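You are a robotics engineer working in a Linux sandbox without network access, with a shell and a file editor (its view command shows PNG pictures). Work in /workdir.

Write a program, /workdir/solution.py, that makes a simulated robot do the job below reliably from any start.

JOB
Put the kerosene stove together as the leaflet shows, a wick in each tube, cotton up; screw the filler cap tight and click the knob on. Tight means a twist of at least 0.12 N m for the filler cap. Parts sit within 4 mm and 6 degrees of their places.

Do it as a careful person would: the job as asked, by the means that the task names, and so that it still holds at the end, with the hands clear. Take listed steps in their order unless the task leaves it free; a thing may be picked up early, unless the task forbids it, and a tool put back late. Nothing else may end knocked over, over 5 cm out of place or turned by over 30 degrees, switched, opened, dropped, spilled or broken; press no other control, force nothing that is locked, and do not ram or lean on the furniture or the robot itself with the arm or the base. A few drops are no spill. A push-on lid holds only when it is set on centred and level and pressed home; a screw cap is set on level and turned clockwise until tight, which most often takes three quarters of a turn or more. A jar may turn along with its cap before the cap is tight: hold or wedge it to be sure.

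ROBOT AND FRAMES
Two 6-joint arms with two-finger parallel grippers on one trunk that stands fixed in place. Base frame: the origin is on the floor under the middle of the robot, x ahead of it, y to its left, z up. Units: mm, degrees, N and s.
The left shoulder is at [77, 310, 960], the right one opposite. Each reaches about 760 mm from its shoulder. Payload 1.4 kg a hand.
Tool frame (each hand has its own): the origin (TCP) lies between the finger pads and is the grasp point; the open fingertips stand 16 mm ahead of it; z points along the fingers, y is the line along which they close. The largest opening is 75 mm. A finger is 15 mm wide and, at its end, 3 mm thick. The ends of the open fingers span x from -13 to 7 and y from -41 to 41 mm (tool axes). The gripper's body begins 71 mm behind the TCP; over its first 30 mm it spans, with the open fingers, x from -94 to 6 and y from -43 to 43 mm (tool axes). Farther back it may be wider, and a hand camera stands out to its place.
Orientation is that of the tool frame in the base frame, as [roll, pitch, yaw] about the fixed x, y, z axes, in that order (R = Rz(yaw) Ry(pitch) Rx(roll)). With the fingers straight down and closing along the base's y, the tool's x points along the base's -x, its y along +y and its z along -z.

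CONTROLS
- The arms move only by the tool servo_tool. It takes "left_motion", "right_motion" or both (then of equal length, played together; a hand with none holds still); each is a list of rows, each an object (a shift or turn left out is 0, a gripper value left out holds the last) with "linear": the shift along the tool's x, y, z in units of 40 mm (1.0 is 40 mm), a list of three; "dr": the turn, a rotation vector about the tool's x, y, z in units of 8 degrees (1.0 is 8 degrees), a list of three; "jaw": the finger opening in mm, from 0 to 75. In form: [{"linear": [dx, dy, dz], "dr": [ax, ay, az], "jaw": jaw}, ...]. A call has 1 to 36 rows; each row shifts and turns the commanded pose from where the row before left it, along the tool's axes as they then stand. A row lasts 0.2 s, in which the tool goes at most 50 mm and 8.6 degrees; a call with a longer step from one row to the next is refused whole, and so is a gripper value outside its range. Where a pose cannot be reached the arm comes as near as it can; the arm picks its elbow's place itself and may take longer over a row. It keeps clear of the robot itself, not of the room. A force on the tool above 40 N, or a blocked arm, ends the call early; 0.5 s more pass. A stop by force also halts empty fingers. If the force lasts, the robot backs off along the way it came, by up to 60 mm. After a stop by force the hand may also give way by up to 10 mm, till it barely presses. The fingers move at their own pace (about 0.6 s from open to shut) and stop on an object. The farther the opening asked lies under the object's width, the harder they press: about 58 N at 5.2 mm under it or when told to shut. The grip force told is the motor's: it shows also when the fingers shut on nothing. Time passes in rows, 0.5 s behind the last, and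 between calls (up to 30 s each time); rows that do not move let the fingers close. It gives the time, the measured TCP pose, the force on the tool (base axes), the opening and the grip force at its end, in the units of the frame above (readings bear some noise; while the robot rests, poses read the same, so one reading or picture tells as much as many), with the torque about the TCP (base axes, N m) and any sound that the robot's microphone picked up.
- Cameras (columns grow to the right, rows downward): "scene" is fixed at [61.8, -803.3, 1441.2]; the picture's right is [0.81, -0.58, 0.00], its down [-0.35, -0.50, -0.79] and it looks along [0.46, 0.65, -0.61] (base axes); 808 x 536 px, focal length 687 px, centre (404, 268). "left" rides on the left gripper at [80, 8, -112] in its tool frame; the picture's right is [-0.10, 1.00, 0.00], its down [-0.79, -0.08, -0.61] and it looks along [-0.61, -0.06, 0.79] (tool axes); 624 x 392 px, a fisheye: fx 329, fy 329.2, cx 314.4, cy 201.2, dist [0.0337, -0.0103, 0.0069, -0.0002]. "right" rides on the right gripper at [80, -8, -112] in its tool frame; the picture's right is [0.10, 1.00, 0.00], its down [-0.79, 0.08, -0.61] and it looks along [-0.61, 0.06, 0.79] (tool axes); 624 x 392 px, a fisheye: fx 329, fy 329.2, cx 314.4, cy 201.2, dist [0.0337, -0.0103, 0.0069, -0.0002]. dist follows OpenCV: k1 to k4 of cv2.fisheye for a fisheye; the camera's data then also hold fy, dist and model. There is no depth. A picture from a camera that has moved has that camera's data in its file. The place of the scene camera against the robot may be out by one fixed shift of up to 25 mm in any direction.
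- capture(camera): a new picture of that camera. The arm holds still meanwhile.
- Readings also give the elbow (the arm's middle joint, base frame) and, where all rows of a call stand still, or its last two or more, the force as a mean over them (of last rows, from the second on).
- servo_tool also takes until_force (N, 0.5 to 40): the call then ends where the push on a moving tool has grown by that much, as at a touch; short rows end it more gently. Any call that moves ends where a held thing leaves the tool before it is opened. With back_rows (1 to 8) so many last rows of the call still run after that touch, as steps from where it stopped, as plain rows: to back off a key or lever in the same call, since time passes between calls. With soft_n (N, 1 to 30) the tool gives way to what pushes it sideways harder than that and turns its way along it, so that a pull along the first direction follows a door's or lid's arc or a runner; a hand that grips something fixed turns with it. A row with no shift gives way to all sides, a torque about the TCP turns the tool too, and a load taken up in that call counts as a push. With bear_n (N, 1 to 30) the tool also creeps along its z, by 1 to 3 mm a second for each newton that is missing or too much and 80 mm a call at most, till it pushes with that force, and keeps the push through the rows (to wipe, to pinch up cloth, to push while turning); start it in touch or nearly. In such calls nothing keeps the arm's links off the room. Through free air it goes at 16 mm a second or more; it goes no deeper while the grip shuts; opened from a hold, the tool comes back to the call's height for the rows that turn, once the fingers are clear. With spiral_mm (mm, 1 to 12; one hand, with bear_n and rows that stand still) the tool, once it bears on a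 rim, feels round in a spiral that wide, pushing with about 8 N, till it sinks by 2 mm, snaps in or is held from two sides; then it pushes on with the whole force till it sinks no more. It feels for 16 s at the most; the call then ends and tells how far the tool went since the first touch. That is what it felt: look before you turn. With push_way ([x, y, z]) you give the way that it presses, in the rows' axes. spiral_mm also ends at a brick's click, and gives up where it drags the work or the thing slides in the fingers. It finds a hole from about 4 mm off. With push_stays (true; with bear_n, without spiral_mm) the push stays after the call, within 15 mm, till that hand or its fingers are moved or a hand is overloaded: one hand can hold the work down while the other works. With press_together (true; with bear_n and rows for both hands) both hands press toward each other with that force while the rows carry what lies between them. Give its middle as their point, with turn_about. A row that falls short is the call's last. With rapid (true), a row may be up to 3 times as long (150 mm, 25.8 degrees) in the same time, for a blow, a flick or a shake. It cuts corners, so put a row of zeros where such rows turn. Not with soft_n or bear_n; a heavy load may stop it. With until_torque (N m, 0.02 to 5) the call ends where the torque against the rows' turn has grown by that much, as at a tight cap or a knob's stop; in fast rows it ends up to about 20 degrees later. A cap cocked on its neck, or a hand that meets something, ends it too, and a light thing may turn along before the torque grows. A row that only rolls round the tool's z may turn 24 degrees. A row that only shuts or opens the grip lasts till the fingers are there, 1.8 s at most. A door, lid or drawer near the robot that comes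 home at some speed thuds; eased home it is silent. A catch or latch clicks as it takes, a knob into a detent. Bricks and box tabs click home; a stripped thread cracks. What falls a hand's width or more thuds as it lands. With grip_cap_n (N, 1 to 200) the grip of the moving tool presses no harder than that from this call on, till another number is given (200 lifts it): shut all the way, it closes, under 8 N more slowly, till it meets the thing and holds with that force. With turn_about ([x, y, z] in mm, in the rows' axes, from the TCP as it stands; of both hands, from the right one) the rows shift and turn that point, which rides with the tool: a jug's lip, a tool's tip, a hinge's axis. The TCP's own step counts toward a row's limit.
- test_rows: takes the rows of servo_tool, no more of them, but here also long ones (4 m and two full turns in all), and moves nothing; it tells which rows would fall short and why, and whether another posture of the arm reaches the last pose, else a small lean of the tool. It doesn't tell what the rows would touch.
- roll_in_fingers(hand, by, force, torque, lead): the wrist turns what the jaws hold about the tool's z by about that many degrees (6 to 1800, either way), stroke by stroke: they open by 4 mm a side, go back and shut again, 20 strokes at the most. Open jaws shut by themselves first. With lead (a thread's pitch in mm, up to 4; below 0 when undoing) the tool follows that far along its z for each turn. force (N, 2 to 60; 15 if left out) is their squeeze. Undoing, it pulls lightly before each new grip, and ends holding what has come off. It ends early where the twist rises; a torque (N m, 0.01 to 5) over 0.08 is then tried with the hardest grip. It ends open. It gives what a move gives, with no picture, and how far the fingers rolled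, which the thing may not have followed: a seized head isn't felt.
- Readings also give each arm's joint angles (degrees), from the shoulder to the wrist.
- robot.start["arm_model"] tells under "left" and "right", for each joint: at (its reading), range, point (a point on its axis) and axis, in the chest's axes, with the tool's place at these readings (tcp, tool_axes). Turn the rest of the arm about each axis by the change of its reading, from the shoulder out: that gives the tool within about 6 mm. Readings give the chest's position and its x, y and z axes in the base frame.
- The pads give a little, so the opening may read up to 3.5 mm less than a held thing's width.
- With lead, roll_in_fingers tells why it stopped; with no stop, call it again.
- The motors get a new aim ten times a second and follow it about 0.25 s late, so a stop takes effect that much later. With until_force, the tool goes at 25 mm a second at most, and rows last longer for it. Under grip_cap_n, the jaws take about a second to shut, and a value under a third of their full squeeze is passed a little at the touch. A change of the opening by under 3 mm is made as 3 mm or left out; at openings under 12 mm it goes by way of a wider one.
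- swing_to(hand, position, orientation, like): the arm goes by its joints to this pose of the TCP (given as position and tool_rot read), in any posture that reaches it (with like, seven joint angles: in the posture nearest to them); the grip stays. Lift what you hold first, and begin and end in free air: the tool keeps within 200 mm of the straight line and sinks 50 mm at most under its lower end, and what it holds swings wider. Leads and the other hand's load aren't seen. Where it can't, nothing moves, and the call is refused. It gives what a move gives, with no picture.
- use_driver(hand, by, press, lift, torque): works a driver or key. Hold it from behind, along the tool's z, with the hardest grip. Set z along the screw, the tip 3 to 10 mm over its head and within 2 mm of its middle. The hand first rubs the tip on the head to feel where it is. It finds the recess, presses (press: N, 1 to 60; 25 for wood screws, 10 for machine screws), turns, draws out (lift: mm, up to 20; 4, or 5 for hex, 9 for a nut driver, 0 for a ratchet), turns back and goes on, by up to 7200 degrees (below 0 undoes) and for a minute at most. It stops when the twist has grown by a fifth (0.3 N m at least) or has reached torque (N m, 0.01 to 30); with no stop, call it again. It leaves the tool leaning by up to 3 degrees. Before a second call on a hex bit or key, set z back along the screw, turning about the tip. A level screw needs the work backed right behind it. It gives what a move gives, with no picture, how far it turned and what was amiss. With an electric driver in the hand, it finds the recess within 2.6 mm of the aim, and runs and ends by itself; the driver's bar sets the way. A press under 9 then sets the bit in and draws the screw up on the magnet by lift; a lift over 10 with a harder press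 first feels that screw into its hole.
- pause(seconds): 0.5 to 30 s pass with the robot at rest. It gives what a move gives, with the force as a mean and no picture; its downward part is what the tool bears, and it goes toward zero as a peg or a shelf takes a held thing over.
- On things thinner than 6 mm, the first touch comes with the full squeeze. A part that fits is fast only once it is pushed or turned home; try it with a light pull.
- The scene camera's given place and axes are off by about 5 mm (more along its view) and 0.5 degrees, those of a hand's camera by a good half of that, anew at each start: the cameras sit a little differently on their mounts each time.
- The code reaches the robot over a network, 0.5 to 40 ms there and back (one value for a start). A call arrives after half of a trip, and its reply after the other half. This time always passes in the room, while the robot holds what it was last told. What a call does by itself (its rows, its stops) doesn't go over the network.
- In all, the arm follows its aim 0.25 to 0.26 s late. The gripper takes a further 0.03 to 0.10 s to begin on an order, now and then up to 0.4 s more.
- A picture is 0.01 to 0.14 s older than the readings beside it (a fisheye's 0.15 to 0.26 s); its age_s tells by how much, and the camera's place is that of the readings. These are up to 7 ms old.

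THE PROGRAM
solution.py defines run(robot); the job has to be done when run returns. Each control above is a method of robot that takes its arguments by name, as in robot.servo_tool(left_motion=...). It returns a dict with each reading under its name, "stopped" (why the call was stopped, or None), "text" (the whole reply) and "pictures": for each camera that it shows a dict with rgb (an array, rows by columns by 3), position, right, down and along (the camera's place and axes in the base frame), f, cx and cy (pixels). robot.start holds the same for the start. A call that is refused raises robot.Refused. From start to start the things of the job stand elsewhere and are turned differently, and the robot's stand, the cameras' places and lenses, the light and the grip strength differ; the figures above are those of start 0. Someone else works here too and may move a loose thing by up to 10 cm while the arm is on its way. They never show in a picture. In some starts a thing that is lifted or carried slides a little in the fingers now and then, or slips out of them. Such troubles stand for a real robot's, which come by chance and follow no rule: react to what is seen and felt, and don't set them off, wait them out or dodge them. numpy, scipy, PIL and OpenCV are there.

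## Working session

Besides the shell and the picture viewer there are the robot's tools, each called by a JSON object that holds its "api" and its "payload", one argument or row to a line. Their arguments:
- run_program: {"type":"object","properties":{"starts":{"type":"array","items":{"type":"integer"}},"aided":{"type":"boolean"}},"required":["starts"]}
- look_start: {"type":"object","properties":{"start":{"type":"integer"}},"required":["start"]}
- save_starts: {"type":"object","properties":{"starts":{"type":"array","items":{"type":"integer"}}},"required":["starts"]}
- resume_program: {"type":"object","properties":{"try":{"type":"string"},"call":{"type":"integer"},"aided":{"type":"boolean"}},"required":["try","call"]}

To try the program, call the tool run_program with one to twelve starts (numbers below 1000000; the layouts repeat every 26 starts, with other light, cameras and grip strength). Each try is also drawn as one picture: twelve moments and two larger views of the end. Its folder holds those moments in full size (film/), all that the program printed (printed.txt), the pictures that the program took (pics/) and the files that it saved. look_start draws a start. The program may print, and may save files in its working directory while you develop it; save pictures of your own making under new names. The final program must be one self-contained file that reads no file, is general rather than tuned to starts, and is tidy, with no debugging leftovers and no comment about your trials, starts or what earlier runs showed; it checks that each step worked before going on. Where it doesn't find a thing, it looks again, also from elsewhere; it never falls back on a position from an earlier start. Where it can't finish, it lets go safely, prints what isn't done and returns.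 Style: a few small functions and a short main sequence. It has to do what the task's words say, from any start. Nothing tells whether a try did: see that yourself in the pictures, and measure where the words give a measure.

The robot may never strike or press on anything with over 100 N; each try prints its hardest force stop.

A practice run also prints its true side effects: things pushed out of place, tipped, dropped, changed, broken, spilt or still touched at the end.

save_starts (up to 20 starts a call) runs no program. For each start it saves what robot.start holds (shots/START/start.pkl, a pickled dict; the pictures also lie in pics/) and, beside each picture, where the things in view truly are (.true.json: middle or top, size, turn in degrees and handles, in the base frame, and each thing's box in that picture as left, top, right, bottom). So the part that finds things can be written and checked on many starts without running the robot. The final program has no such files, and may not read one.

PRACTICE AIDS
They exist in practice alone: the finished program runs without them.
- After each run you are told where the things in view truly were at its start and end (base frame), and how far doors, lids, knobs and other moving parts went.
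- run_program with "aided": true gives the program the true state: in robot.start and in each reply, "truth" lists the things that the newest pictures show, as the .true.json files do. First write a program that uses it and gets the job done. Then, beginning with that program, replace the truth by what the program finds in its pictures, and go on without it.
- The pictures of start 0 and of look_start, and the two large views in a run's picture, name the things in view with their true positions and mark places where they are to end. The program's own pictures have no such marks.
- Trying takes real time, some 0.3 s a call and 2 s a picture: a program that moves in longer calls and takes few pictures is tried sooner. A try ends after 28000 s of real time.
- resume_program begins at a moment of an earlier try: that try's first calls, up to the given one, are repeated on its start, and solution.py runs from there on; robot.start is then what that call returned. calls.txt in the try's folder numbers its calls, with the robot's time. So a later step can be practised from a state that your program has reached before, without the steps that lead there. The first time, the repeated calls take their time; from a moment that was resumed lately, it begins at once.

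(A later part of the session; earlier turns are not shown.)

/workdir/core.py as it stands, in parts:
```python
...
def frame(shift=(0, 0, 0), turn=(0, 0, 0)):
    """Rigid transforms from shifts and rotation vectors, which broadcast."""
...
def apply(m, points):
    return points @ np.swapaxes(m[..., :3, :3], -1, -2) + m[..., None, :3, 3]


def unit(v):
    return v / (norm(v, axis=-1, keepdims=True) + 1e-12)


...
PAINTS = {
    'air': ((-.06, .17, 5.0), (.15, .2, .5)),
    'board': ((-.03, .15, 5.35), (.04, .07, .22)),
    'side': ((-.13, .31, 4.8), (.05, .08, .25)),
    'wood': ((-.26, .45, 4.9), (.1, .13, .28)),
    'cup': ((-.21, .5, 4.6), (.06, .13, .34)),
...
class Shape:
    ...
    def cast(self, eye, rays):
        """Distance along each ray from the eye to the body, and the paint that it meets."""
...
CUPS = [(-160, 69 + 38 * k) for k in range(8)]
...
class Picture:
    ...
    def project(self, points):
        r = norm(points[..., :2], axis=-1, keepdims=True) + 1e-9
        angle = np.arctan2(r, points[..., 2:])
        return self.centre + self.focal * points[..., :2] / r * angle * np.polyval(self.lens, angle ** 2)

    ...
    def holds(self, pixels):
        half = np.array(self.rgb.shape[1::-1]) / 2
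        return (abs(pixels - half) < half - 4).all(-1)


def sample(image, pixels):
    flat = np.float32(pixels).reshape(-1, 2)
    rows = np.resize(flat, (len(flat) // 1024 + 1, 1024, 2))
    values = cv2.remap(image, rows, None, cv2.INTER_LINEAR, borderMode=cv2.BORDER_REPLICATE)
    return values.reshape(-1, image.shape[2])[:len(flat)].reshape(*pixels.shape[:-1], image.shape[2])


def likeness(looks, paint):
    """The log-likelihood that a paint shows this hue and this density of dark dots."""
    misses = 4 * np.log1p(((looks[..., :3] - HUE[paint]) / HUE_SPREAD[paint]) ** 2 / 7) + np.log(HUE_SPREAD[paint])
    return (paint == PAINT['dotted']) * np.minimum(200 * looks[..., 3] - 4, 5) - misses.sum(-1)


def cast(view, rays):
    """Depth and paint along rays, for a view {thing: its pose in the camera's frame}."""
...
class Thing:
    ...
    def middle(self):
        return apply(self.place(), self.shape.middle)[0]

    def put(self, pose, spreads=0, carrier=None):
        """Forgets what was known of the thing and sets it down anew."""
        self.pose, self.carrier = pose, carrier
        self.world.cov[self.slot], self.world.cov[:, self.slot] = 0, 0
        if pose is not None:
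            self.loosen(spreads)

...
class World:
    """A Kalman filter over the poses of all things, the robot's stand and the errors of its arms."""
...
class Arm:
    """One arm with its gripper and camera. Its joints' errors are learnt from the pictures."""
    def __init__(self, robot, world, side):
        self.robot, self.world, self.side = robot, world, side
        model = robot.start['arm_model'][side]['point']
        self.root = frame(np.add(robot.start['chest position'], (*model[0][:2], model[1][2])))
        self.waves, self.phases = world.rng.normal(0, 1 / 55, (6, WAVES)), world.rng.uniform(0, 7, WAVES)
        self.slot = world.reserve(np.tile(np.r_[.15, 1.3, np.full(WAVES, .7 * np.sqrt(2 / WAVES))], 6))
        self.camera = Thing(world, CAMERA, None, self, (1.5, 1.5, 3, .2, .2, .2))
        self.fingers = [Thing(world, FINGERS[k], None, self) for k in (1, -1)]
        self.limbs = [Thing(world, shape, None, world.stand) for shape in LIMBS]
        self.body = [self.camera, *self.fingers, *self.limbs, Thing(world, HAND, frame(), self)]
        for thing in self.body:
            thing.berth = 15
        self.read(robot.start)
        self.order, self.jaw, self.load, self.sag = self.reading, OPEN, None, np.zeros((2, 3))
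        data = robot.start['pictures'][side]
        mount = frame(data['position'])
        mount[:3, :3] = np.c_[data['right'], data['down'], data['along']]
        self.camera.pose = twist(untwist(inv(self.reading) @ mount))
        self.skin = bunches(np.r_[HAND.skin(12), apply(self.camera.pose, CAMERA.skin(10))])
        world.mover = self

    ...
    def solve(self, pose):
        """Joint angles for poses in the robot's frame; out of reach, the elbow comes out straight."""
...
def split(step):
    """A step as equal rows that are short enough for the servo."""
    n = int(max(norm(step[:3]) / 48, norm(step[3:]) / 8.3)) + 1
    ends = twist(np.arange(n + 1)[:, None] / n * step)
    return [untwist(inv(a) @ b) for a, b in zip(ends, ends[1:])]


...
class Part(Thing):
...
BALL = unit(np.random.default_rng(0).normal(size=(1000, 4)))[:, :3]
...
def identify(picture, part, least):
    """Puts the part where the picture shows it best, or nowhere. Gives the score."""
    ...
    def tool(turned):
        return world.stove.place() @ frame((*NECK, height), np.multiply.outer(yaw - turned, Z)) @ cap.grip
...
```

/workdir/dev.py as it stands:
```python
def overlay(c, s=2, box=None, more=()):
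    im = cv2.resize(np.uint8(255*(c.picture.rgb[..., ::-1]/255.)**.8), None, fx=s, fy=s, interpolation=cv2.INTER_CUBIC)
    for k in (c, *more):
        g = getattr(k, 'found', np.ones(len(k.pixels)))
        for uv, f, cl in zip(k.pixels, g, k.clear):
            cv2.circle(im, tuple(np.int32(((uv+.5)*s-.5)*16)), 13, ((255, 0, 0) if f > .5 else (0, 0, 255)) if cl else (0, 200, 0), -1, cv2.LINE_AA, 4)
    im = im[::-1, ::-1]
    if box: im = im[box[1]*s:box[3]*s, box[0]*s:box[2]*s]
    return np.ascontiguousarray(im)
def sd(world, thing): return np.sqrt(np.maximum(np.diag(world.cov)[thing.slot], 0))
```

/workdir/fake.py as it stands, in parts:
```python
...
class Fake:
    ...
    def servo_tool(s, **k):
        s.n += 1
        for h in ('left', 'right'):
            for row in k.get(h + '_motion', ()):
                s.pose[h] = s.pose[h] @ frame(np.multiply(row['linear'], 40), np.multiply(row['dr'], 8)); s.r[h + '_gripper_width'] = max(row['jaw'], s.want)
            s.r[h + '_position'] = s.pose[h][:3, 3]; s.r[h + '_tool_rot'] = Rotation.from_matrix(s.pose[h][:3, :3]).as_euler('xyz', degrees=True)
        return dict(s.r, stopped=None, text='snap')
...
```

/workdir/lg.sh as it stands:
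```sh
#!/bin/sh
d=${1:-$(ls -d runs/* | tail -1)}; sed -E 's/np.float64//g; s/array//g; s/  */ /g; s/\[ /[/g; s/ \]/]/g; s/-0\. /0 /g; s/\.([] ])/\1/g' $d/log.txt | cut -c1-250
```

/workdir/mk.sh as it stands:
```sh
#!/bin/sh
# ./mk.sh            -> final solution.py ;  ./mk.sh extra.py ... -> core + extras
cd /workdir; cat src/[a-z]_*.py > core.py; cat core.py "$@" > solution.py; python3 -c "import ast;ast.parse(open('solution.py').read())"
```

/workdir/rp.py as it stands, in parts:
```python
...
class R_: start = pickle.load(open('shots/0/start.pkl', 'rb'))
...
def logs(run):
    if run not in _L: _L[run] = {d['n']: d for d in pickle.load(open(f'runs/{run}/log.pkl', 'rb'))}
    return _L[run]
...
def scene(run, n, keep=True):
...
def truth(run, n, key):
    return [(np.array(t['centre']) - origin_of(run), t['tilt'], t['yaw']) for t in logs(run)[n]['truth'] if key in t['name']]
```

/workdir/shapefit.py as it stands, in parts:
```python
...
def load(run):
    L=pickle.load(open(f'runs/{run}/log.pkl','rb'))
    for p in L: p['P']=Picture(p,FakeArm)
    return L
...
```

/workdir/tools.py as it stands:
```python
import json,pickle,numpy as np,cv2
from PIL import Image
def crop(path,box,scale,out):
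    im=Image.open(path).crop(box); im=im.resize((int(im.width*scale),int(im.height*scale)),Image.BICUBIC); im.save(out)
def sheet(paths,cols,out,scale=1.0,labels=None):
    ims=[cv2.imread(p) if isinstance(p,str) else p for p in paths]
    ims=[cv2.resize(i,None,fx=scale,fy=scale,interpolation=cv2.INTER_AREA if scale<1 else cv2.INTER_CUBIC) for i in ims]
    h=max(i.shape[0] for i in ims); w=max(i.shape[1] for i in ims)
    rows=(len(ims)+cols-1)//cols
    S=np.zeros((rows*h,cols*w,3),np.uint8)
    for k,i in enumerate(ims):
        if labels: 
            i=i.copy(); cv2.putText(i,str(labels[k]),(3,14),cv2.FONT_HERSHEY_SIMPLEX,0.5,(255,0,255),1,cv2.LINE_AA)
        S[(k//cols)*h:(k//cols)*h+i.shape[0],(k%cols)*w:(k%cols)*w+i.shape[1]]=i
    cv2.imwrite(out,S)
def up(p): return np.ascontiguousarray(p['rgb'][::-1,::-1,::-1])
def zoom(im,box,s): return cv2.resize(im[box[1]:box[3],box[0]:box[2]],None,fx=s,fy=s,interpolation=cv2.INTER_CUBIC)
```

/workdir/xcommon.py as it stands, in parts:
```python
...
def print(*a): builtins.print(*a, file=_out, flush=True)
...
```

```bash
cd /workdir && ./lg.sh runs/036_start119 | grep -B7 -A3 'out of reach,' | cut -c1-200;  echo; ./lg.sh runs/036_start121 | grep -B16 -A12 'sits badly' | cut -c1-170; echo; ./lg.sh runs/036_start139 | grep -B12 -A12 'no grip' | cut -c1-170; sed -n '110,178p' src/b_shapes.py
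```

```text
< pick 48.5s width 3.7 force 60.4
> insert c699 pan support left
 p235 c703 rl pan support 0.63* 0.66* 0.63 0.66 d [0.1 -0.2 0 0 -0.1 -0.1] at [-0.3 -8.2 244.3] true[-0.3 0.7 -0.3] t1/1
 p237 c710 rl pan support 0.66* 0.61* 0.66 0.61 d [0 0.2 -0.1 -0.1 0 -0] at [0.1 -1.7 226.3] true[-0.3 0.2 -0.3] t0/0
 p239 c714 rl pan support 0.67* 0.63* 0.68 0.63 d [0 0.1 -0.1 0 0 -0] at [1.4 -0.6 225.1] true[-0.4 -0.1 -0.1] t0/0
 p241 c717 rl pan support 0.65* 0.61* 0.65 0.61 d [0 0.1 -0.1 0 0.1 0] at [1.9 -1.4 208.4] true[-0.7 0.8 -0.4] t0/0
< insert 73.9s eyes 2 (yaw -30 lean 40) at [0.7 -0.8 0.7 0.1 -0.2 -119.9] sag [1.3 2.7 -2 0.4 0.8 0.2]
 NOTE call 718 None ["left hand out of reach, approached as far as the arm can: row 1 (row 1: the arm can't take that pose from this posture; short by 0.0 mm and 5.0 degrees)"]
PRINT the left arm was stopped: out of reach; trying again
> retreat c718
> survey c724
--
> pick c728 pan support right
 p244 c730 r pan support 0.62* 0.62 d [-0.2 0.3 0.4 0 0 -0.1] at [1.4 -0.7 208.1] true[-0.9 0.1 -0.1] t0/0
 p245 c735 r pan support 0.64* 0.64 d [-0.1 -0.2 0.2 0 0 0] at [1.3 -1 208.4] true[-0.9 0.6 -0.4] t0/0
 p246 c737 r pan support 0.62* 0.62 d [-0.1 -0.1 0.2 0 0 0] at [1.2 -1.1 208.5] true[-0.8 0.9 -0.5] t0/0
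 p247 c740 r pan support 0.64* 0.64 d [-0.2 0.1 0.1 0 0.2 0] at [4.9 -0.1 253.2] true[-0.5 -0.3 -0.2] t1/1
< pick 37.4s width 3.7 force 60.1
> insert c740 pan support right
 NOTE call 742 None ['left hand out of reach, approached as far as the arm can: row 1 (row 1: joint 4 at its end (1 is at the shoulder); short by 14.0 mm and 0.0 degrees)']
PRINT the left arm was stopped: out of reach; trying again
> retreat c743
> set_down c746 pan support right

 p172 c524 rl wick 8 0.69* 0.67* 0.63 0.68 d [0.4 0 -0.1 0.1 0 -0] at [-36.3 -16.8 132.4] true[-0.5 -0.3 -0.4] t0/0
 p174 c527 rl wick 8 0.35 0.38 0.42* 0.58* d [-0.2 0.1 1.8 0 0.6 0] at [-37.2 -15.9 109.1] true[-0.5 -0.1 -2.1] t0/1
< insert 96.7s eyes 2 (yaw -40 lean 25) at [-0.7 0.5 7.7 0.3 0.5 -40.1] sag [-2.6 -1.7 2.5 -0.2 0.1 -0.2]
> seated c529 wick 8
 p176 c531 rl wick 8 0.55* 0.66* 0.50 0.62 d [0.8 0 0.7 0.1 -0.4 0] at [-36.1 -16.1 102] true[-0.7 0.4 -1] t0/0
< seated 4.6s True [0.8 0 0.7 0.1 -0.4 0]
> plan c532 inner sleeve
< plan 1.9s right pick(yaw -0 lean 35) place(yaw 40 lean 35) pad [0 0 76] w 58.0+16 final True [0.3 -0.8 75.5]
> pick c532 inner sleeve right
 p177 c535 r inner sleeve 0.57* 0.57 d [0.7 -0.4 0.2 0 0 0] at [14.2 -372.2 44] true[-1.2 1.2 -0] t0/0
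 p178 c539 r inner sleeve 0.54* 0.54 d [0.4 -0.2 -0.1 0 0 -0] at [14.7 -372.2 43.9] true[-1.7 1.2 0.1] t0/0
 p179 c541 r inner sleeve 0.62* 0.62 d [0.2 0 0 0 0 -0] at [14.9 -372.1 43.9] true[-1.9 1.1 0.1] t0/0
 p180 c546 r inner sleeve 0.57* 0.57 d [0.4 0.8 0.5 0.3 0.1 0] at [17.6 -373.3 85.9] true[-2.6 1.3 0.1] t1/1
< pick 34.7s width 58.5 force 53.7
> insert c546 inner sleeve right
 p182 c551 lr inner sleeve 0.77 0.82 0.83* 0.82* d [3.2 -0.4 0.8 -0.2 -3.4 -0] at [3.1 1.2 196.8] true[0.3 0.9 -0.8] t5/5
PRINT the inner sleeve sits badly in the hand; trying again
> retreat c552
> set_down c556 inner sleeve right
 p183 c559 r inner sleeve 0.53* 0.58 d [0.3 0 -0.1 0 -0.2 0] at [19.9 -370.1 89.2] true[-1.9 1.1 -0.2] t2/1
 p184 c565 r inner sleeve 0.46* 0.36 d [0.1 0 0 0 -0.1 0] at [15.1 -373.7 63] true[-2.1 0.7 -0] t0/0
 p185 c570 r inner sleeve 0.46* 0.35 d [0.1 0 0 0 -0.1 0] at [15.7 -372.4 63.7] true[-1.7 1.4 0.3] t0/0
> plan c575 inner sleeve
< plan 2.4s right pick(yaw -0 lean 35) place(yaw 30 lean 35) pad [-1.7 0 78.5] w 58.0+16 final True [0.4 -0.7 75.5]
> pick c575 inner sleeve right
 p186 c577 r inner sleeve 0.57* 0.57 d [0.5 -0.1 0 0 0 0] at [15.4 -372.3 43.9] true[-1.4 1.3 0.1] t0/0
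 p187 c581 r inner sleeve 0.56* 0.56 d [0.3 -0.1 -0.1 0 0 -0] at [15.8 -372.3 43.8] true[-1.8 1.3 0.2] t0/0
 p188 c585 r inner sleeve 0.63* 0.63 d [0.3 0 0 0 0 -0] at [16.1 -372.3 43.8] true[-2.1 1.3 0.2] t0/0
 p189 c588 r inner sleeve 0.58* 0.58 d [0.3 -0.1 0.1 -0.3 0 0.1] at [17.9 -371.4 84.5] true[-1.9 1.4 0.5] t1/1

< plan 41.0s right pick(yaw 7 lean 0) place(yaw 51 lean 0) pad [0 3 14] w 28.0+16 final False [-163.5 -254.7 11.3]
> pick c63 knob right
 p26 c66 r knob 0.67* 0.67 d [-0.5 0 -0.2 0 -3.5 -0] at [-232.9 192.9 -0.7] true[-0.1 1.1 -0.3] t89/90
 p27 c69 r knob 0.72* 0.71 d [-0.1 0 -0.1 0 0.7 0] at [-232.9 192.7 -0.7] true[-0.1 1.3 -0.3] t89/90
 p28 c71 r knob 0.75* 0.75 d [0 0.1 -0.2 0 0.3 0] at [-232.9 192.5 -0.6] true[-0.1 1.5 -0.4] t89/90
 p29 c74 r knob 0.78* 0.79 d [1 -0.6 -0.2 0.1 0.1 0.3] at [-232.6 192.3 35.2] true[-1.4 0.7 0.8] t89/90
< pick 61.7s width 28.4 force 56.3
> set_down c74 knob right
 p30 c77 r knob 0.79* 0.80 d [0.1 0.1 0 0.1 0 0] at [-173.1 -244 51.8] true[-0.9 1 0.2] t89/90
 p31 c82 r knob 0.79* 0.80 d [0 0.1 0 0 0 0] at [-174.5 -246.4 30.3] true[-0.5 0.4 0.7] t89/90
> plan c85 filler cap
< plan 9.1s none
PRINT no grip for the filler cap; trying again
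> retreat c85
> survey c90
 p32 identify filler cap 1.06 [-210.9 24.3 9] true[0.9 0.7 -0] t0/0
< survey 27.1s filler-
> survey c95
 p34 identify filler cap 1.04 [-210.7 24 9] true[0.7 1 0] t0/0
< survey 31.0s filler-
> survey c101
 p36 identify filler cap 1.02 [-210.9 24.3 9] true[0.9 0.7 -0] t0/0
 p37 identify filler cap 1.08 [-211.4 23.8 9] true[1.4 1.2 -0] t0/0
 p38 identify filler cap 1.07 [-210.1 24.6 9] true[0.1 0.4 0] t0/0
 p40 identify filler cap 1.07 [-210.8 24.8 9] true[0.8 0.2 0] t0/0
        points = [self.outline(eye, gap)[0] for eye in eyes]
        for faces, _ in self.blocks:
            own = points[0][(points[0] @ faces[:, :3].T + faces[:, 3]).max(1) < .1]
            cloud = grid(*[np.arange(a, b + 1, gap) for a, b in zip(own.min(0), own.max(0))])
            points.append(cloud[abs((cloud @ faces[:, :3].T + faces[:, 3]).max(1) + gap / 2) <= gap / 2 + .1])
        points = np.concatenate(points)
        return points[np.unique((points / gap * 1.5).round(), axis=0, return_index=True)[1]]


def pipe(x, y, outer, inner, z0, z1, paint, lip=None, bore=None):
    return x, y, [(outer, z0, paint), (outer, z1, lip or paint), (inner, z1, bore or paint),
                  (inner, z0, lip or paint), (outer, z0, paint)]


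def finger(side):
    cuts = [grid((back, 6.4), (side * inner, side * outer), (z,)) for z, back, inner, outer in
            ((15.9, -6, 0, 2.8), (-10.6, -27.7, .5, 7.5), (-49.6, -65, 3.8, 23.7), (-66, -90, 3.8, 23.7))]
    return Shape(blocks=[(np.r_[a, b], 'hand') for a, b in zip(cuts, cuts[1:])])


TABLE_EDGE, TABLE_TOP = -245, -12
PAN_FLOOR, NECK_SHOULDER, TUBE_TOP, POST_SHOULDER = 75.5, 84.2, 103.2, 195.2
TUBES = [polar(40, 22.5 + 45 * k) for k in range(8)]
POSTS = [polar(90, 120 * k) for k in range(3)]
CUPS = [(-160, 69 + 38 * k) for k in range(8)]
NECK, PIN = polar(94.1, 162), polar(122.3, 207)

STOVE = Shape(
    [(0, 0, [(110, 0, 'green'), (115, 5, 'green'), (115, 45.7, 'green'), (105.8, 56.4, 'green'), (0, 62, '')]),
     (0, 0, [(0, 69.6, 'steel'), (74.8, 69.6, 'steel'), (74.8, PAN_FLOOR, 'steel'), (0, PAN_FLOOR, '')]),
     pipe(0, 0, 74.8, 72.3, PAN_FLOOR, 83, 'steel', 'rim'),
     (*NECK, [(11.5, 56, 'steel'), (11.5, 84.2, 'steel'), (9.85, 84.2, 'brass'), (9.85, 94.4, 'brass'),
              (7.6, 94.4, 'inside'), (0, 94.4, '')]),
     (*PIN, [(3.3, 66, 'steel'), (3.3, 79, 'steel'), (0, 79, '')])]
    + [pipe(*at, 7.9, 5.85, PAN_FLOOR, TUBE_TOP, 'brass', bore='bore') for at in TUBES]
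    + [(*at, [(6.1, 56, 'green'), (6.1, POST_SHOULDER, 'green'), (3.5, POST_SHOULDER, 'steel'),
              (3.5, 203, 'steel'), (1.5, 207, 'steel'), (0, 207, '')]) for at in POSTS],
    [(apply(spin(Z, 207), grid((50, 130.6), (-5, 5), (63, 66))), 'steel')])
RACK = Shape([pipe(*at, 9.7, 6.5, 0, 14, 'cup') for at in CUPS])
BOARD = Shape(blocks=[(grid((-215, 125), (-420, 420), (-.02, 0)), 'board'),
                      (grid((-215, 125), (-420, 420), (TABLE_TOP, -.02)), 'side')])
TABLE = Shape(blocks=[(grid((TABLE_EDGE, 400), (-900, 900), (-60, TABLE_TOP)), 'wood')])
LEAFLET = Shape(blocks=[(grid((160, 400), (-100, 520), (TABLE_TOP, 260)), 'air')])
STAND = Shape([(60, y, [(65, 856, 'hand'), (65, 1100, 'hand'), (0, 1100, '')]) for y in (300, -300)],
              [(grid((-95, 162), (-425, 425), (700, 856)), 'hand')])
FINGERS = {side: finger(side) for side in (1, -1)}
HAND = Shape([(-44, 0, [(0, -205, 'hand'), (32, -205, 'hand'), (32, -100, '')])],
             [(grid((-94, 10), (-46, 46), (-102, -65)), 'hand'), (grid((-98, -70), (-18, 18), (-138, -102)), 'hand'),
              (grid((-15, 80), (-12, 12), (-133, -114)), 'hand')])
CAMERA = Shape(blocks=[(grid((-15, 15), (-15, 15), (-28, 2)), 'hand')])
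LIMBS = [Shape([(0, 0, [(0, -30, 'hand'), (42, -30, 'hand'), (42, end, 'hand'), (0, end, '')])])
         for end in (300, 290, 105, 105)]

WICK = Shape([(0, 0, [(0, 0, 'tin'), (3.5, 0, 'tin'), (5, 2, 'tin'), (5, 28, 'cotton'), (4.6, 29, 'cotton'),
                      (4.6, 51.5, 'cotton'), (0, 52, '')])])
KNOB = Shape([(0, 0, [(0, 14, 'hole'), (4.3, 14, 'hole'), (4.3, 0, 'red'), (10.7, 0, 'red'), (10.8, 16, 'red'),
                      (11.3, 22, 'red'), (8.5, 28, 'red'), (0, 28, '')])])
CAP = Shape([(0, 0, [(0, 14, 'bore'), (11, 14, 'bore'), (11, 0, 'brass'), (15.1, 0, 'brass'), (15.1, 15, 'brass'),
                     (13.6, 18, 'gilt'), (0, 18, '')])])
INNER = Shape([pipe(0, 0, 29.7, 27.8, 0, 88, 'dotted', 'rim', 'inside')])
OUTER = Shape([pipe(0, 0, 52, 50.2, 0, 96, 'dotted', 'rim', 'inside')])
SHIELD = Shape([pipe(0, 0, 69.1, 67.1, 0, 112, 'green', 'leaf', 'moss')])
SPREADER = Shape([(0, 0, [(0, 0, 'inside'), (26.5, 0, 'inside'), (26.5, 8, 'inside'), (33, 8, 'disc'),
                          (33, 10, 'disc'), (7, 13.5, '')]),
                  (0, 0, [(7, 13.5, 'steel'), (7, 25.5, 'steel'), (5.5, 28, 'disc'), (0, 28, '')])])
SUPPORT = Shape([pipe(0, 0, 103, 98.5, 0, 11, 'black')] + [pipe(*at, 8.4, 4.5, 0, 11.5, 'black') for at in POSTS],
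                [(apply(spin(Z, a), grid((38.6, 102), (-1.7, 1.7), (4, 25))), 'black') for a in range(30, 360, 60)])
```

```bash
cd /workdir && cat > t52.py <<'E'
from rp import *
for run, n in (('036_start119', 241), ('035_start123', 270), ('036_start166', None), ('036_start105', None), ('036_start155', None), ('035_start108', None)):
    L = logs(run); n = n or max(L) - 2
    for k in (n - 1, n):
        d = L[k]; w = World(); w.stand.put(frame((-450, 0, -752))); a = Arm(R_, w, d['h'])
        m = frame(d['position']); m[:3, :3] = np.c_[d['right'], d['down'], d['along']]; tool = m @ inv(a.camera.pose)
        print(run, k, d['h'], a.solve(tool), tool[:3, 3])
E
python3 t52.py; sed -n '712,724p;740,744p' runs/036_start119/calls.txt; python3 -c "
import pickle; s=pickle.load(open('shots/0/start.pkl','rb')); print(s['arm_model']['left']['range'])"
```

```text
036_start119 240 right [ -4.44  -9.96  12.27  58.99  33.09 -49.39] [ 371.61 -261.14 1053.07]
036_start119 241 left [-47.75  42.57 -34.49  46.32  10.91 -12.13] [449.   -94.9  959.87]
035_start123 269 right [  6.14 -21.71  10.39  68.94  28.03 -33.57] [ 296.79 -217.47 1096.27]
035_start123 270 left [-47.06  36.54 -30.17  61.12   6.97 -14.42] [393.84 -45.07 965.97]
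036_start166 253 left [-29.14  17.52 -25.96  51.13 -20.1   18.69] [ 455.74   29.08 1116.87]
036_start166 254 right [ 15.06  25.24  -7.27  32.34   8.11 -11.22] [ 542.91 -154.5   967.94]
036_start105 259 right [ 19.62  -2.29   3.01  47.96  29.85 -29.3 ] [ 394.11 -112.77 1083.19]
036_start105 260 left [-33.62  27.91 -16.94  54.61   1.84  -4.85] [439.77  49.44 968.37]
036_start155 249 left [-52.43   6.41 -10.56  51.5    4.36  -4.45] [ 323.4   -27.21 1093.41]
036_start155 250 right [23.56 11.2   5.21 53.96  1.46 -5.52] [ 392.53 -154.98  966.  ]
035_start108 229 left [-49.56  21.42 -27.6   50.57   0.12  -3.1 ] [ 379.31  -77.73 1092.16]
035_start108 230 right [  8.42   2.58  24.22  25.17  15.23 -13.4 ] [ 440.86 -209.34  953.44]
712 1786.9 s servo_tool
713 1786.9 s capture
714 1787.4 s capture
715 1790.9 s servo_tool
716 1790.9 s capture
717 1791.3 s capture
718 1794.5 s servo_tool
719 1795.9 s servo_tool
720 1797.6 s servo_tool
721 1802.6 s servo_tool
722 1803.9 s servo_tool
723 1805.8 s servo_tool
724 1813.7 s servo_tool
740 1846.7 s capture
741 1848.8 s servo_tool
742 1850.3 s servo_tool
743 1851.5 s servo_tool
744 1852.8 s servo_tool
[[-148.0, 173.0], [-88.0, 118.0], [0.0, 0.0], [2.0, 175.0], [-88.0, 88.0], [2.0, 178.0], [-118.0, 118.0]]
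```

```bash
cd /workdir && cat > solution.py <<'E'
import numpy as np
out = open('log.txt', 'w')
def show(tag, r):
    notes = [l for l in r['text'].split('\n') if not l.startswith(('left_', 'right_', 'chest', 'clock'))]
    print(tag, *[f'{k} {r[k]}' for k in ('left_position', 'left_tool_rot', 'left_joint angles', 'left_elbow', 'left_gripper_width') if k in r], notes, file=out, flush=True)
def run(robot):
    r = robot.pause(seconds=.5); show('pause', r)
    print({k: r[k] for k in r if k.startswith('right') and ('pos' in k or 'elbow' in k or 'joint' in k or 'rot' in k)}, file=out)
    for jaw in (0, 13.5, 40):
        show(f'test jaw {jaw}', robot.test_rows(left_motion=[{'jaw': jaw}] * 2))
    show('hold', robot.servo_tool(left_motion=[{'jaw': 0}] * 3))
    show('open', robot.servo_tool(left_motion=[{'jaw': 13.5}] * 6, grip_cap_n=200))
    show('again', robot.servo_tool(left_motion=[{'jaw': 13.5}] * 3))
    show('up', robot.servo_tool(left_motion=[{'linear': [0, 0, -.25]}] * 4 + [{}] * 3))
    show('up', robot.servo_tool(left_motion=[{'linear': [0, 0, -.25]}] * 4 + [{}] * 3))
E
```

```text
(no output)
```

{"api": "resume_program", "payload": {
  "try": "036_start119",
  "call": 717,
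  "aided": true
}}

```text
start 119: the program ran to its end; ended at 1800 s after 9 calls; force stops 0; side effects: none; picture: runs/037_start119/film.png
truly, at the start (base frame, mm): stove wick middle [325.0, 205.0, 778.0], turned -90.0 degrees; stove wick middle [325.0, 167.0, 778.0], turned -90.0 degrees; stove wick middle [325.0, 129.0, 778.0], turned -90.0 degrees; stove wick middle [325.0, 91.0, 778.0], turned -90.0 degrees; stove wick middle [325.0, 53.0, 778.0], turned -90.0 degrees; stove wick middle [325.0, 15.0, 778.0], turned -90.0 degrees; stove wick middle [325.0, -23.0, 778.0], turned -90.0 degrees; stove wick middle [325.0, -61.0, 778.0], turned -90.0 degrees; inner burner sleeve middle [428.0, -540.0, 796.0], turned 98.0 degrees; outer burner sleeve middle [377.0, -365.0, 800.0], turned -94.0 degrees; heat shield middle [515.0, -350.0, 808.0], turned -90.0 degrees; flame spreader middle [302.0, -225.0, 766.0], turned 10.0 degrees; pan support middle [541.0, 196.0, 765.0], turned 89.0 degrees; filler cap middle [399.0, 33.0, 761.0], turned -161.0 degrees; lever knob middle [245.0, -322.0, 751.0], turned 121.0 degrees; stove tank middle [483.0, -130.0, 855.0], turned -90.0 degrees
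truly, at the end (base frame, mm): inner burner sleeve middle [485.0, -129.0, 871.0], turned 128.0 degrees; outer burner sleeve middle [486.0, -129.0, 875.0], turned -11.0 degrees; heat shield middle [485.0, -130.0, 883.0], turned -36.0 degrees; flame spreader middle [486.0, -129.0, 921.0], turned -11.0 degrees; pan support middle [485.0, -130.0, 960.0], turned 30.0 degrees; filler cap middle [395.0, -100.0, 845.0], turned 138.0 degrees; lever knob middle [376.0, -185.0, 832.0], turned -142.0 degrees; stove tank middle [483.0, -130.0, 855.0], turned -90.0 degrees; cream work board middle [440.0, -130.0, 753.0], turned -90.0 degrees
```

```bash
cd /workdir; cat runs/037_start119/log.txt | cut -c1-420; ./mk.sh
```

```text
pause left_position [448.6, -95.4, 960.3] left_tool_rot [177.9, 36.9, 147.1] left_joint angles [47.8, 42.7, 0.0, 55.3, 46.5, 100.9, 12.1] left_elbow [194.2, 153.1, 1154.0] left_gripper_width 3.7 []
{'right_position': [371.7, -261.4, 1053.3], 'right_tool_rot': [-175.9, 42.5, -124.9], 'right_joint angles': [-4.5, -9.9, 0.0, 102.2, 59.0, 56.9, -49.3], 'right_elbow': [34.9, -298.1, 1220.0]}
test jaw 0 ['every row is in reach']
test jaw 13.5 ['every row is in reach']
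test jaw 40 ['every row is in reach']
hold left_position [448.6, -95.4, 960.3] left_tool_rot [177.9, 36.9, 147.1] left_joint angles [47.8, 42.7, 0.0, 55.3, 46.5, 100.9, 12.1] left_elbow [194.2, 153.1, 1154.0] left_gripper_width 3.7 ["left joints allow a turn about the tool's z of: [130.0, -100.0]"]
open left_position [447.9, -95.1, 959.7] left_tool_rot [177.8, 36.7, 146.9] left_joint angles [47.9, 42.8, 0.0, 55.2, 46.7, 101.0, 12.0] left_elbow [194.1, 152.0, 1153.8] left_gripper_width 13.8 ["left hand out of reach, approached as far as the arm can: row 1 (row 1: the arm can't take that pose from this posture; short by 0.0 mm and 5.0 degrees)", "left joints allow a turn about the tool's z of: [130.0, -100.0]"]
again left_position [447.9, -95.1, 959.7] left_tool_rot [177.8, 36.7, 146.9] left_joint angles [47.9, 42.8, 0.0, 55.2, 46.7, 101.0, 12.0] left_elbow [194.1, 152.0, 1153.8] left_gripper_width 13.8 ["left joints allow a turn about the tool's z of: [130.0, -100.0]"]
up left_position [437.0, -91.5, 1007.9] left_tool_rot [177.8, 36.6, 146.8] left_joint angles [48.5, 43.0, 0.0, 43.5, 58.4, 101.2, 12.4] left_elbow [192.0, 149.9, 1153.0] left_gripper_width 13.8 ["left joints allow a turn about the tool's z of: [130.0, -100.0]"]
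up left_position [416.0, -80.6, 1038.9] left_tool_rot [177.7, 36.3, 146.6] left_joint angles [49.5, 39.0, 0.0, 42.9, 63.5, 101.7, 13.2] left_elbow [181.1, 159.1, 1165.0] left_gripper_width 13.8 ["left joints allow a turn about the tool's z of: [130.0, -100.0]"]
```

```bash
cd /workdir && ./lg.sh runs/036_start139 | grep -v '^ p[0-9]* c' | head -75 | cut -c1-150
```

```text
S [535 -130 752] 8
> find_stove c0
< find_stove 34.9s [540.8 -127.5 750.6]
> survey c6
 p5 identify pan support 0.82 [18.6 293.8 12.5] true[-0.6 0.2 0.5] t0/0
 p5 identify knob 0.89 [-233.8 192.2 -0.8] true[0.8 1.8 -0.2] t89/90
 p5 identify inner sleeve 0.68 [-299.1 357.1 17.7] true[320.1 -844.1 0.3] t90/90
 p6 identify heat shield 1.02 [39.2 -241.3 56.2] true[-1.2 4.3 -0.2] t0/0
 p6 identify knob 0.78 [-212.1 27.1 11.3] true[-20.9 166.9 -12.3] t89/90
 p7 identify heat shield 0.91 [39.2 -238.7 56.1] true[-1.2 1.7 -0.1] t0/0
 p7 identify pan support 1.05 [18.1 294.6 12.5] true[-0.1 -0.6 0.5] t0/0
 p7 identify knob 0.78 [-233.7 192.4 -0.7] true[0.7 1.6 -0.3] t89/90
 p7 identify filler cap 1.09 [-210 24.5 9] true[0 0.5 0] t0/0
 p7 identify outer sleeve 0.90 [-138.1 -354.3 47.8] true[0.1 1.3 0.2] t0/0
 p7 identify inner sleeve 0.80 [19.9 -488.7 17.8] true[1.1 1.7 0.2] t90/90
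 p7 identify flame spreader 1.06 [-114.1 -166 14] true[-0.9 1 -0] t0/0
 p8 identify heat shield 0.98 [38.6 -237.8 56.1] true[-0.6 0.8 -0.1] t0/0
 p8 identify outer sleeve 0.83 [-138.8 -354.6 48.1] true[0.8 1.6 -0.1] t0/0
 p8 identify inner sleeve 0.91 [24.3 -489.3 17.6] true[-3.3 2.3 0.4] t90/90
 p9 identify heat shield 0.83 [38.9 -237.9 56.3] true[-0.9 0.9 -0.3] t0/0
 p10 identify pan support 0.78 [18.6 294.4 12.8] true[-0.6 -0.4 0.2] t0/0
 p11 identify knob 0.76 [-211.6 26 11.3] true[-21.4 168 -12.3] t89/90
 p12 identify filler cap 0.60 [-211.5 23.6 9] true[1.5 1.4 0] t0/180
 p13 identify outer sleeve 0.79 [-137.2 -353.8 48] true[-0.8 0.8 -0] t0/0
 p14 identify inner sleeve 0.94 [23.4 -487.5 17.7] true[-2.4 0.5 0.3] t90/90
 p15 identify flame spreader 1.09 [-114.8 -165.5 14] true[-0.2 0.5 0] t0/0
< survey 278.4s heat+ pan+ knob+ filler+ outer+ inner+ flame+
> plan c32 filler cap
< plan 24.7s none
> plan c32 knob filler cap
< plan 38.7s left pick(yaw -130 lean -25) place(yaw -45 lean 65) pad [0 0 12] w 21.5+16 final False [-191.4 -197.6 0]
> pick c32 knob left
PRINT the knob is not where it was; trying again
> retreat c40
> survey c46
 p18 identify knob 0.63 [-213.2 24 11.3] true[-19.8 170 -12.3] t89/90
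 p19 identify knob 0.65 [-232.9 191.3 -0.7] true[-0.1 2.7 -0.3] t89/90
< survey 21.7s knob-
> survey c50
< survey 10.1s knob-
> survey c52
 p21 identify knob 0.75 [-233.3 192.7 -0.7] true[0.3 1.3 -0.3] t89/90
 p25 identify knob 0.98 [-234.2 192.9 -0.7] true[1.2 1.1 -0.3] t89/90
< survey 60.7s knob+
> plan c63 filler cap
< plan 12.0s none
> plan c63 knob filler cap
< plan 41.0s right pick(yaw 7 lean 0) place(yaw 51 lean 0) pad [0 3 14] w 28.0+16 final False [-163.5 -254.7 11.3]
> pick c63 knob right
< pick 61.7s width 28.4 force 56.3
> set_down c74 knob right
> plan c85 filler cap
< plan 9.1s none
PRINT no grip for the filler cap; trying again
> retreat c85
> survey c90
 p32 identify filler cap 1.06 [-210.9 24.3 9] true[0.9 0.7 -0] t0/0
< survey 27.1s filler-
> survey c95
 p34 identify filler cap 1.04 [-210.7 24 9] true[0.7 1 0] t0/0
< survey 31.0s filler-
> survey c101
 p36 identify filler cap 1.02 [-210.9 24.3 9] true[0.9 0.7 -0] t0/0
 p37 identify filler cap 1.08 [-211.4 23.8 9] true[1.4 1.2 -0] t0/0
 p38 identify filler cap 1.07 [-210.1 24.6 9] true[0.1 0.4 0] t0/0
 p40 identify filler cap 1.07 [-210.8 24.8 9] true[0.8 0.2 0] t0/0
< survey 58.6s filler+
> plan c113 filler cap
< plan 7.1s right pick(yaw 40 lean 10) place(yaw -20 lean 10) pad [-0.5 0 15] w 29.0+16 final True [-89.9 28.6 90]
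> pick c113 filler cap right
< pick 36.5s width 28.7 force 56.2
> insert c125 filler cap right
< insert 74.7s eyes 2 (yaw -20 lean 8) at [0.3 -0.1 0.8 -0.1 -1.3 -19.9] sag [-0.8 0 1.1 0.1 0.1 0.2]
> seated c141 filler cap
< seated 4.5s True [0.6 0 1.1 -0.2 -1.5 -0]
```

```bash
cd /workdir && cat pv.py | head -20; python3 pv.py 036_start139 11 12 33 35 18 20 2>&1 | tail -2; ls -la v/a.png
```

```text
"""pv.py run n1 n2 ...: sheet of raw hand pictures (upright)"""
import sys, glob, cv2
from tools import sheet
fs = sorted(glob.glob(f'runs/{sys.argv[1]}/pics/*_*t.png'), key=lambda f: int(f.split('/')[-1].split('_')[0]))
sheet([cv2.imread(fs[int(n) + 1])[::-1, ::-1].copy() for n in sys.argv[2:]], 3 if len(sys.argv) > 6 else 2, 'v/a.png', .8, labels=sys.argv[2:])
-rw-r--r-- 1 agent agent 1478621 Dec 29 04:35 v/a.png
```

View /workdir/v/a.png

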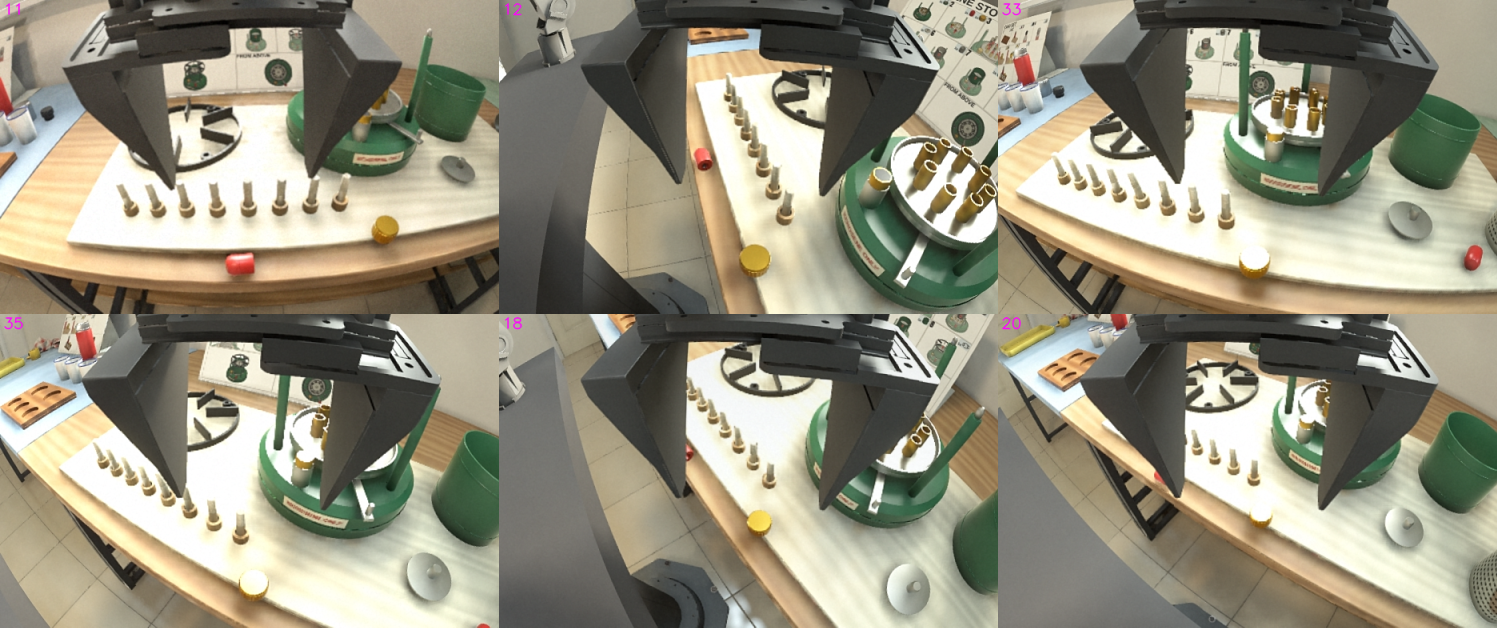

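```bash
cd /workdir && cat > t53.py <<'E'
from rp import *
import core
MARGIN = [99]
def patch(picture, thing, change=None):
    view = thing.world.view(picture.camera, change)
    pose = view.pop(thing)
    rays = unit(apply(pose, thing.shape.middle + thing.shape.radius * BALL))
    (depth, paint), (other, behind) = cast({thing: pose}, rays), cast(view, rays)
    pixels = picture.project(rays)
    shows, looks = (depth < other) & picture.holds(pixels), sample(picture.looks, pixels)
    best = likeness(looks[:, None], np.arange(len(PAINTS))).max(1)
    gs = [np.clip((likeness(looks, paint) - np.maximum(likeness(looks, behind), best - m)) / 4, -1, 1)[shows].sum() / (shows.sum() + 5) for m in (99, 5, 4, 3)]
    patch.all = gs
    return shows.sum() / (np.isfinite(depth).sum() + 1), gs[0]
core.patch = patch
KEYS = dict(heat='shield', pan='support', knob='knob', filler='cap', outer='outer', inner='inner', flame='spreader')
for run in sys.argv[1:]:
    run = '036_start' + run
    for n in range(5, 16):
        pic, w, P = scene(run, n, keep=False)
        for k, cup in enumerate(CUPS): P[f'wick {k+1}'].put(frame((*cup, 0)))
        for key, tk in KEYS.items():
            p = P[key]; v = identify(pic, p, .45)
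            if p.pose is None: continue
            share, _ = patch(pic, p); T = truth(run, n, tk) or truth(run, 5, tk) or truth(run, 7, tk)
            e = min([norm(t[0] - p.middle()) for t in T], default=-1)
            print(run[-3:], n, key, 'OK' if 0 <= e < 12 else 'BAD', f'{v:.2f}', *[f'{v + .3 * (g - patch.all[0]) * min(1, share / .6):.2f}' for g in patch.all[1:]], f'{e:.0f}', flush=True)
            p.put(None)
E
(OMP_NUM_THREADS=1 timeout 570 python3 t53.py 139 105 119 > f1.txt 2>&1 & OMP_NUM_THREADS=1 timeout 570 python3 t53.py 121 155 166 > f2.txt 2>&1; wait); cat f1.txt f2.txt | grep -v ' OK ' | head -50; cat f1.txt f2.txt | awk '$4=="OK"{n[$3]++; for(i=5;i<=8;i++){s[$3,i]+=$i; if(!(($3,i) in m)||$i<m[$3,i])m[$3,i]=$i}} END{for(k in n){printf "%s n=%d", k,n[k]; for(i=5;i<=8;i++)printf "  %.2f/%.2f", s[k,i]/n[k], m[k,i]; print ""}}'
```

```text
139 6 knob BAD 0.78 0.51 0.44 0.37 169
139 7 inner BAD 0.59 0.58 0.56 0.52 728
139 9 flame BAD 0.57 0.39 0.33 0.26 398
139 10 knob BAD 0.78 0.50 0.43 0.36 163
139 11 knob BAD 0.78 0.46 0.39 0.32 170
139 11 inner BAD 0.50 0.48 0.47 0.43 744
139 12 inner BAD 0.52 0.50 0.48 0.45 832
139 14 flame BAD 0.59 0.46 0.42 0.35 350
139 15 inner BAD 0.73 0.70 0.68 0.64 773
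105 6 inner BAD 0.89 0.89 0.89 0.82 231
105 7 knob BAD 0.80 0.49 0.42 0.35 119
105 9 inner BAD 0.81 0.80 0.79 0.74 669
105 11 filler BAD 0.61 0.26 0.23 0.20 116
105 11 inner BAD 0.61 0.59 0.56 0.51 759
105 12 knob BAD 0.75 0.40 0.33 0.26 119
105 12 inner BAD 0.69 0.69 0.69 0.62 238
105 15 knob BAD 0.79 0.48 0.40 0.33 120
105 15 inner BAD 0.62 0.53 0.48 0.43 686
119 5 outer BAD 0.54 0.51 0.49 0.41 69
119 5 inner BAD 0.78 0.78 0.78 0.71 225
119 7 inner BAD 0.59 0.41 0.34 0.27 145
119 10 knob BAD 0.57 0.55 0.54 0.50 23
119 10 outer BAD 0.68 0.62 0.60 0.54 91
119 10 inner BAD 0.79 0.75 0.73 0.66 215
119 12 inner BAD 0.76 0.76 0.76 0.69 226
119 13 knob BAD 0.90 0.57 0.49 0.43 379
119 15 knob BAD 0.81 0.46 0.39 0.32 377
119 15 inner BAD 0.53 0.48 0.45 0.38 187
121 5 inner BAD 0.70 0.70 0.70 0.65 23
121 6 inner BAD 0.60 0.60 0.59 0.57 30
121 8 flame BAD 0.66 0.55 0.49 0.42 326
121 9 inner BAD 0.57 0.55 0.53 0.49 627
121 11 filler BAD 0.78 0.38 0.34 0.31 217
121 11 inner BAD 0.47 0.46 0.43 0.39 639
121 12 inner BAD 0.70 0.70 0.70 0.64 223
121 12 flame BAD 0.47 0.40 0.37 0.33 515
121 13 pan BAD 0.51 0.51 0.50 0.45 597
155 6 filler BAD 0.94 0.48 0.43 0.40 147
155 6 inner BAD 0.78 0.66 0.62 0.54 204
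155 7 inner BAD 0.78 0.77 0.76 0.69 175
155 10 filler BAD 0.96 0.52 0.46 0.43 146
155 10 inner BAD 0.82 0.82 0.82 0.75 211
155 11 pan BAD 0.49 0.44 0.38 0.32 758
155 11 filler BAD 0.64 0.27 0.23 0.21 149
155 13 knob BAD 0.57 0.20 0.13 0.08 379
155 13 filler BAD 0.59 0.30 0.24 0.17 527
155 13 inner BAD 0.48 0.45 0.44 0.38 35
155 14 flame BAD 0.47 0.29 0.24 0.19 324
155 15 inner BAD 0.70 0.58 0.56 0.49 207
166 6 knob BAD 0.66 0.49 0.45 0.39 87
inner n=26  0.87/0.49  0.87/0.47  0.85/0.45  0.79/0.41
pan n=32  0.88/0.45  0.83/0.44  0.80/0.43  0.75/0.40
heat n=46  0.91/0.64  0.91/0.63  0.89/0.60  0.82/0.53
flame n=32  0.94/0.77  0.93/0.77  0.93/0.77  0.92/0.76
filler n=28  1.04/0.86  1.03/0.86  1.02/0.85  0.95/0.80
knob n=28  1.01/0.79  1.00/0.78  0.99/0.78  0.93/0.74
outer n=31  0.81/0.51  0.81/0.50  0.80/0.48  0.74/0.45
```

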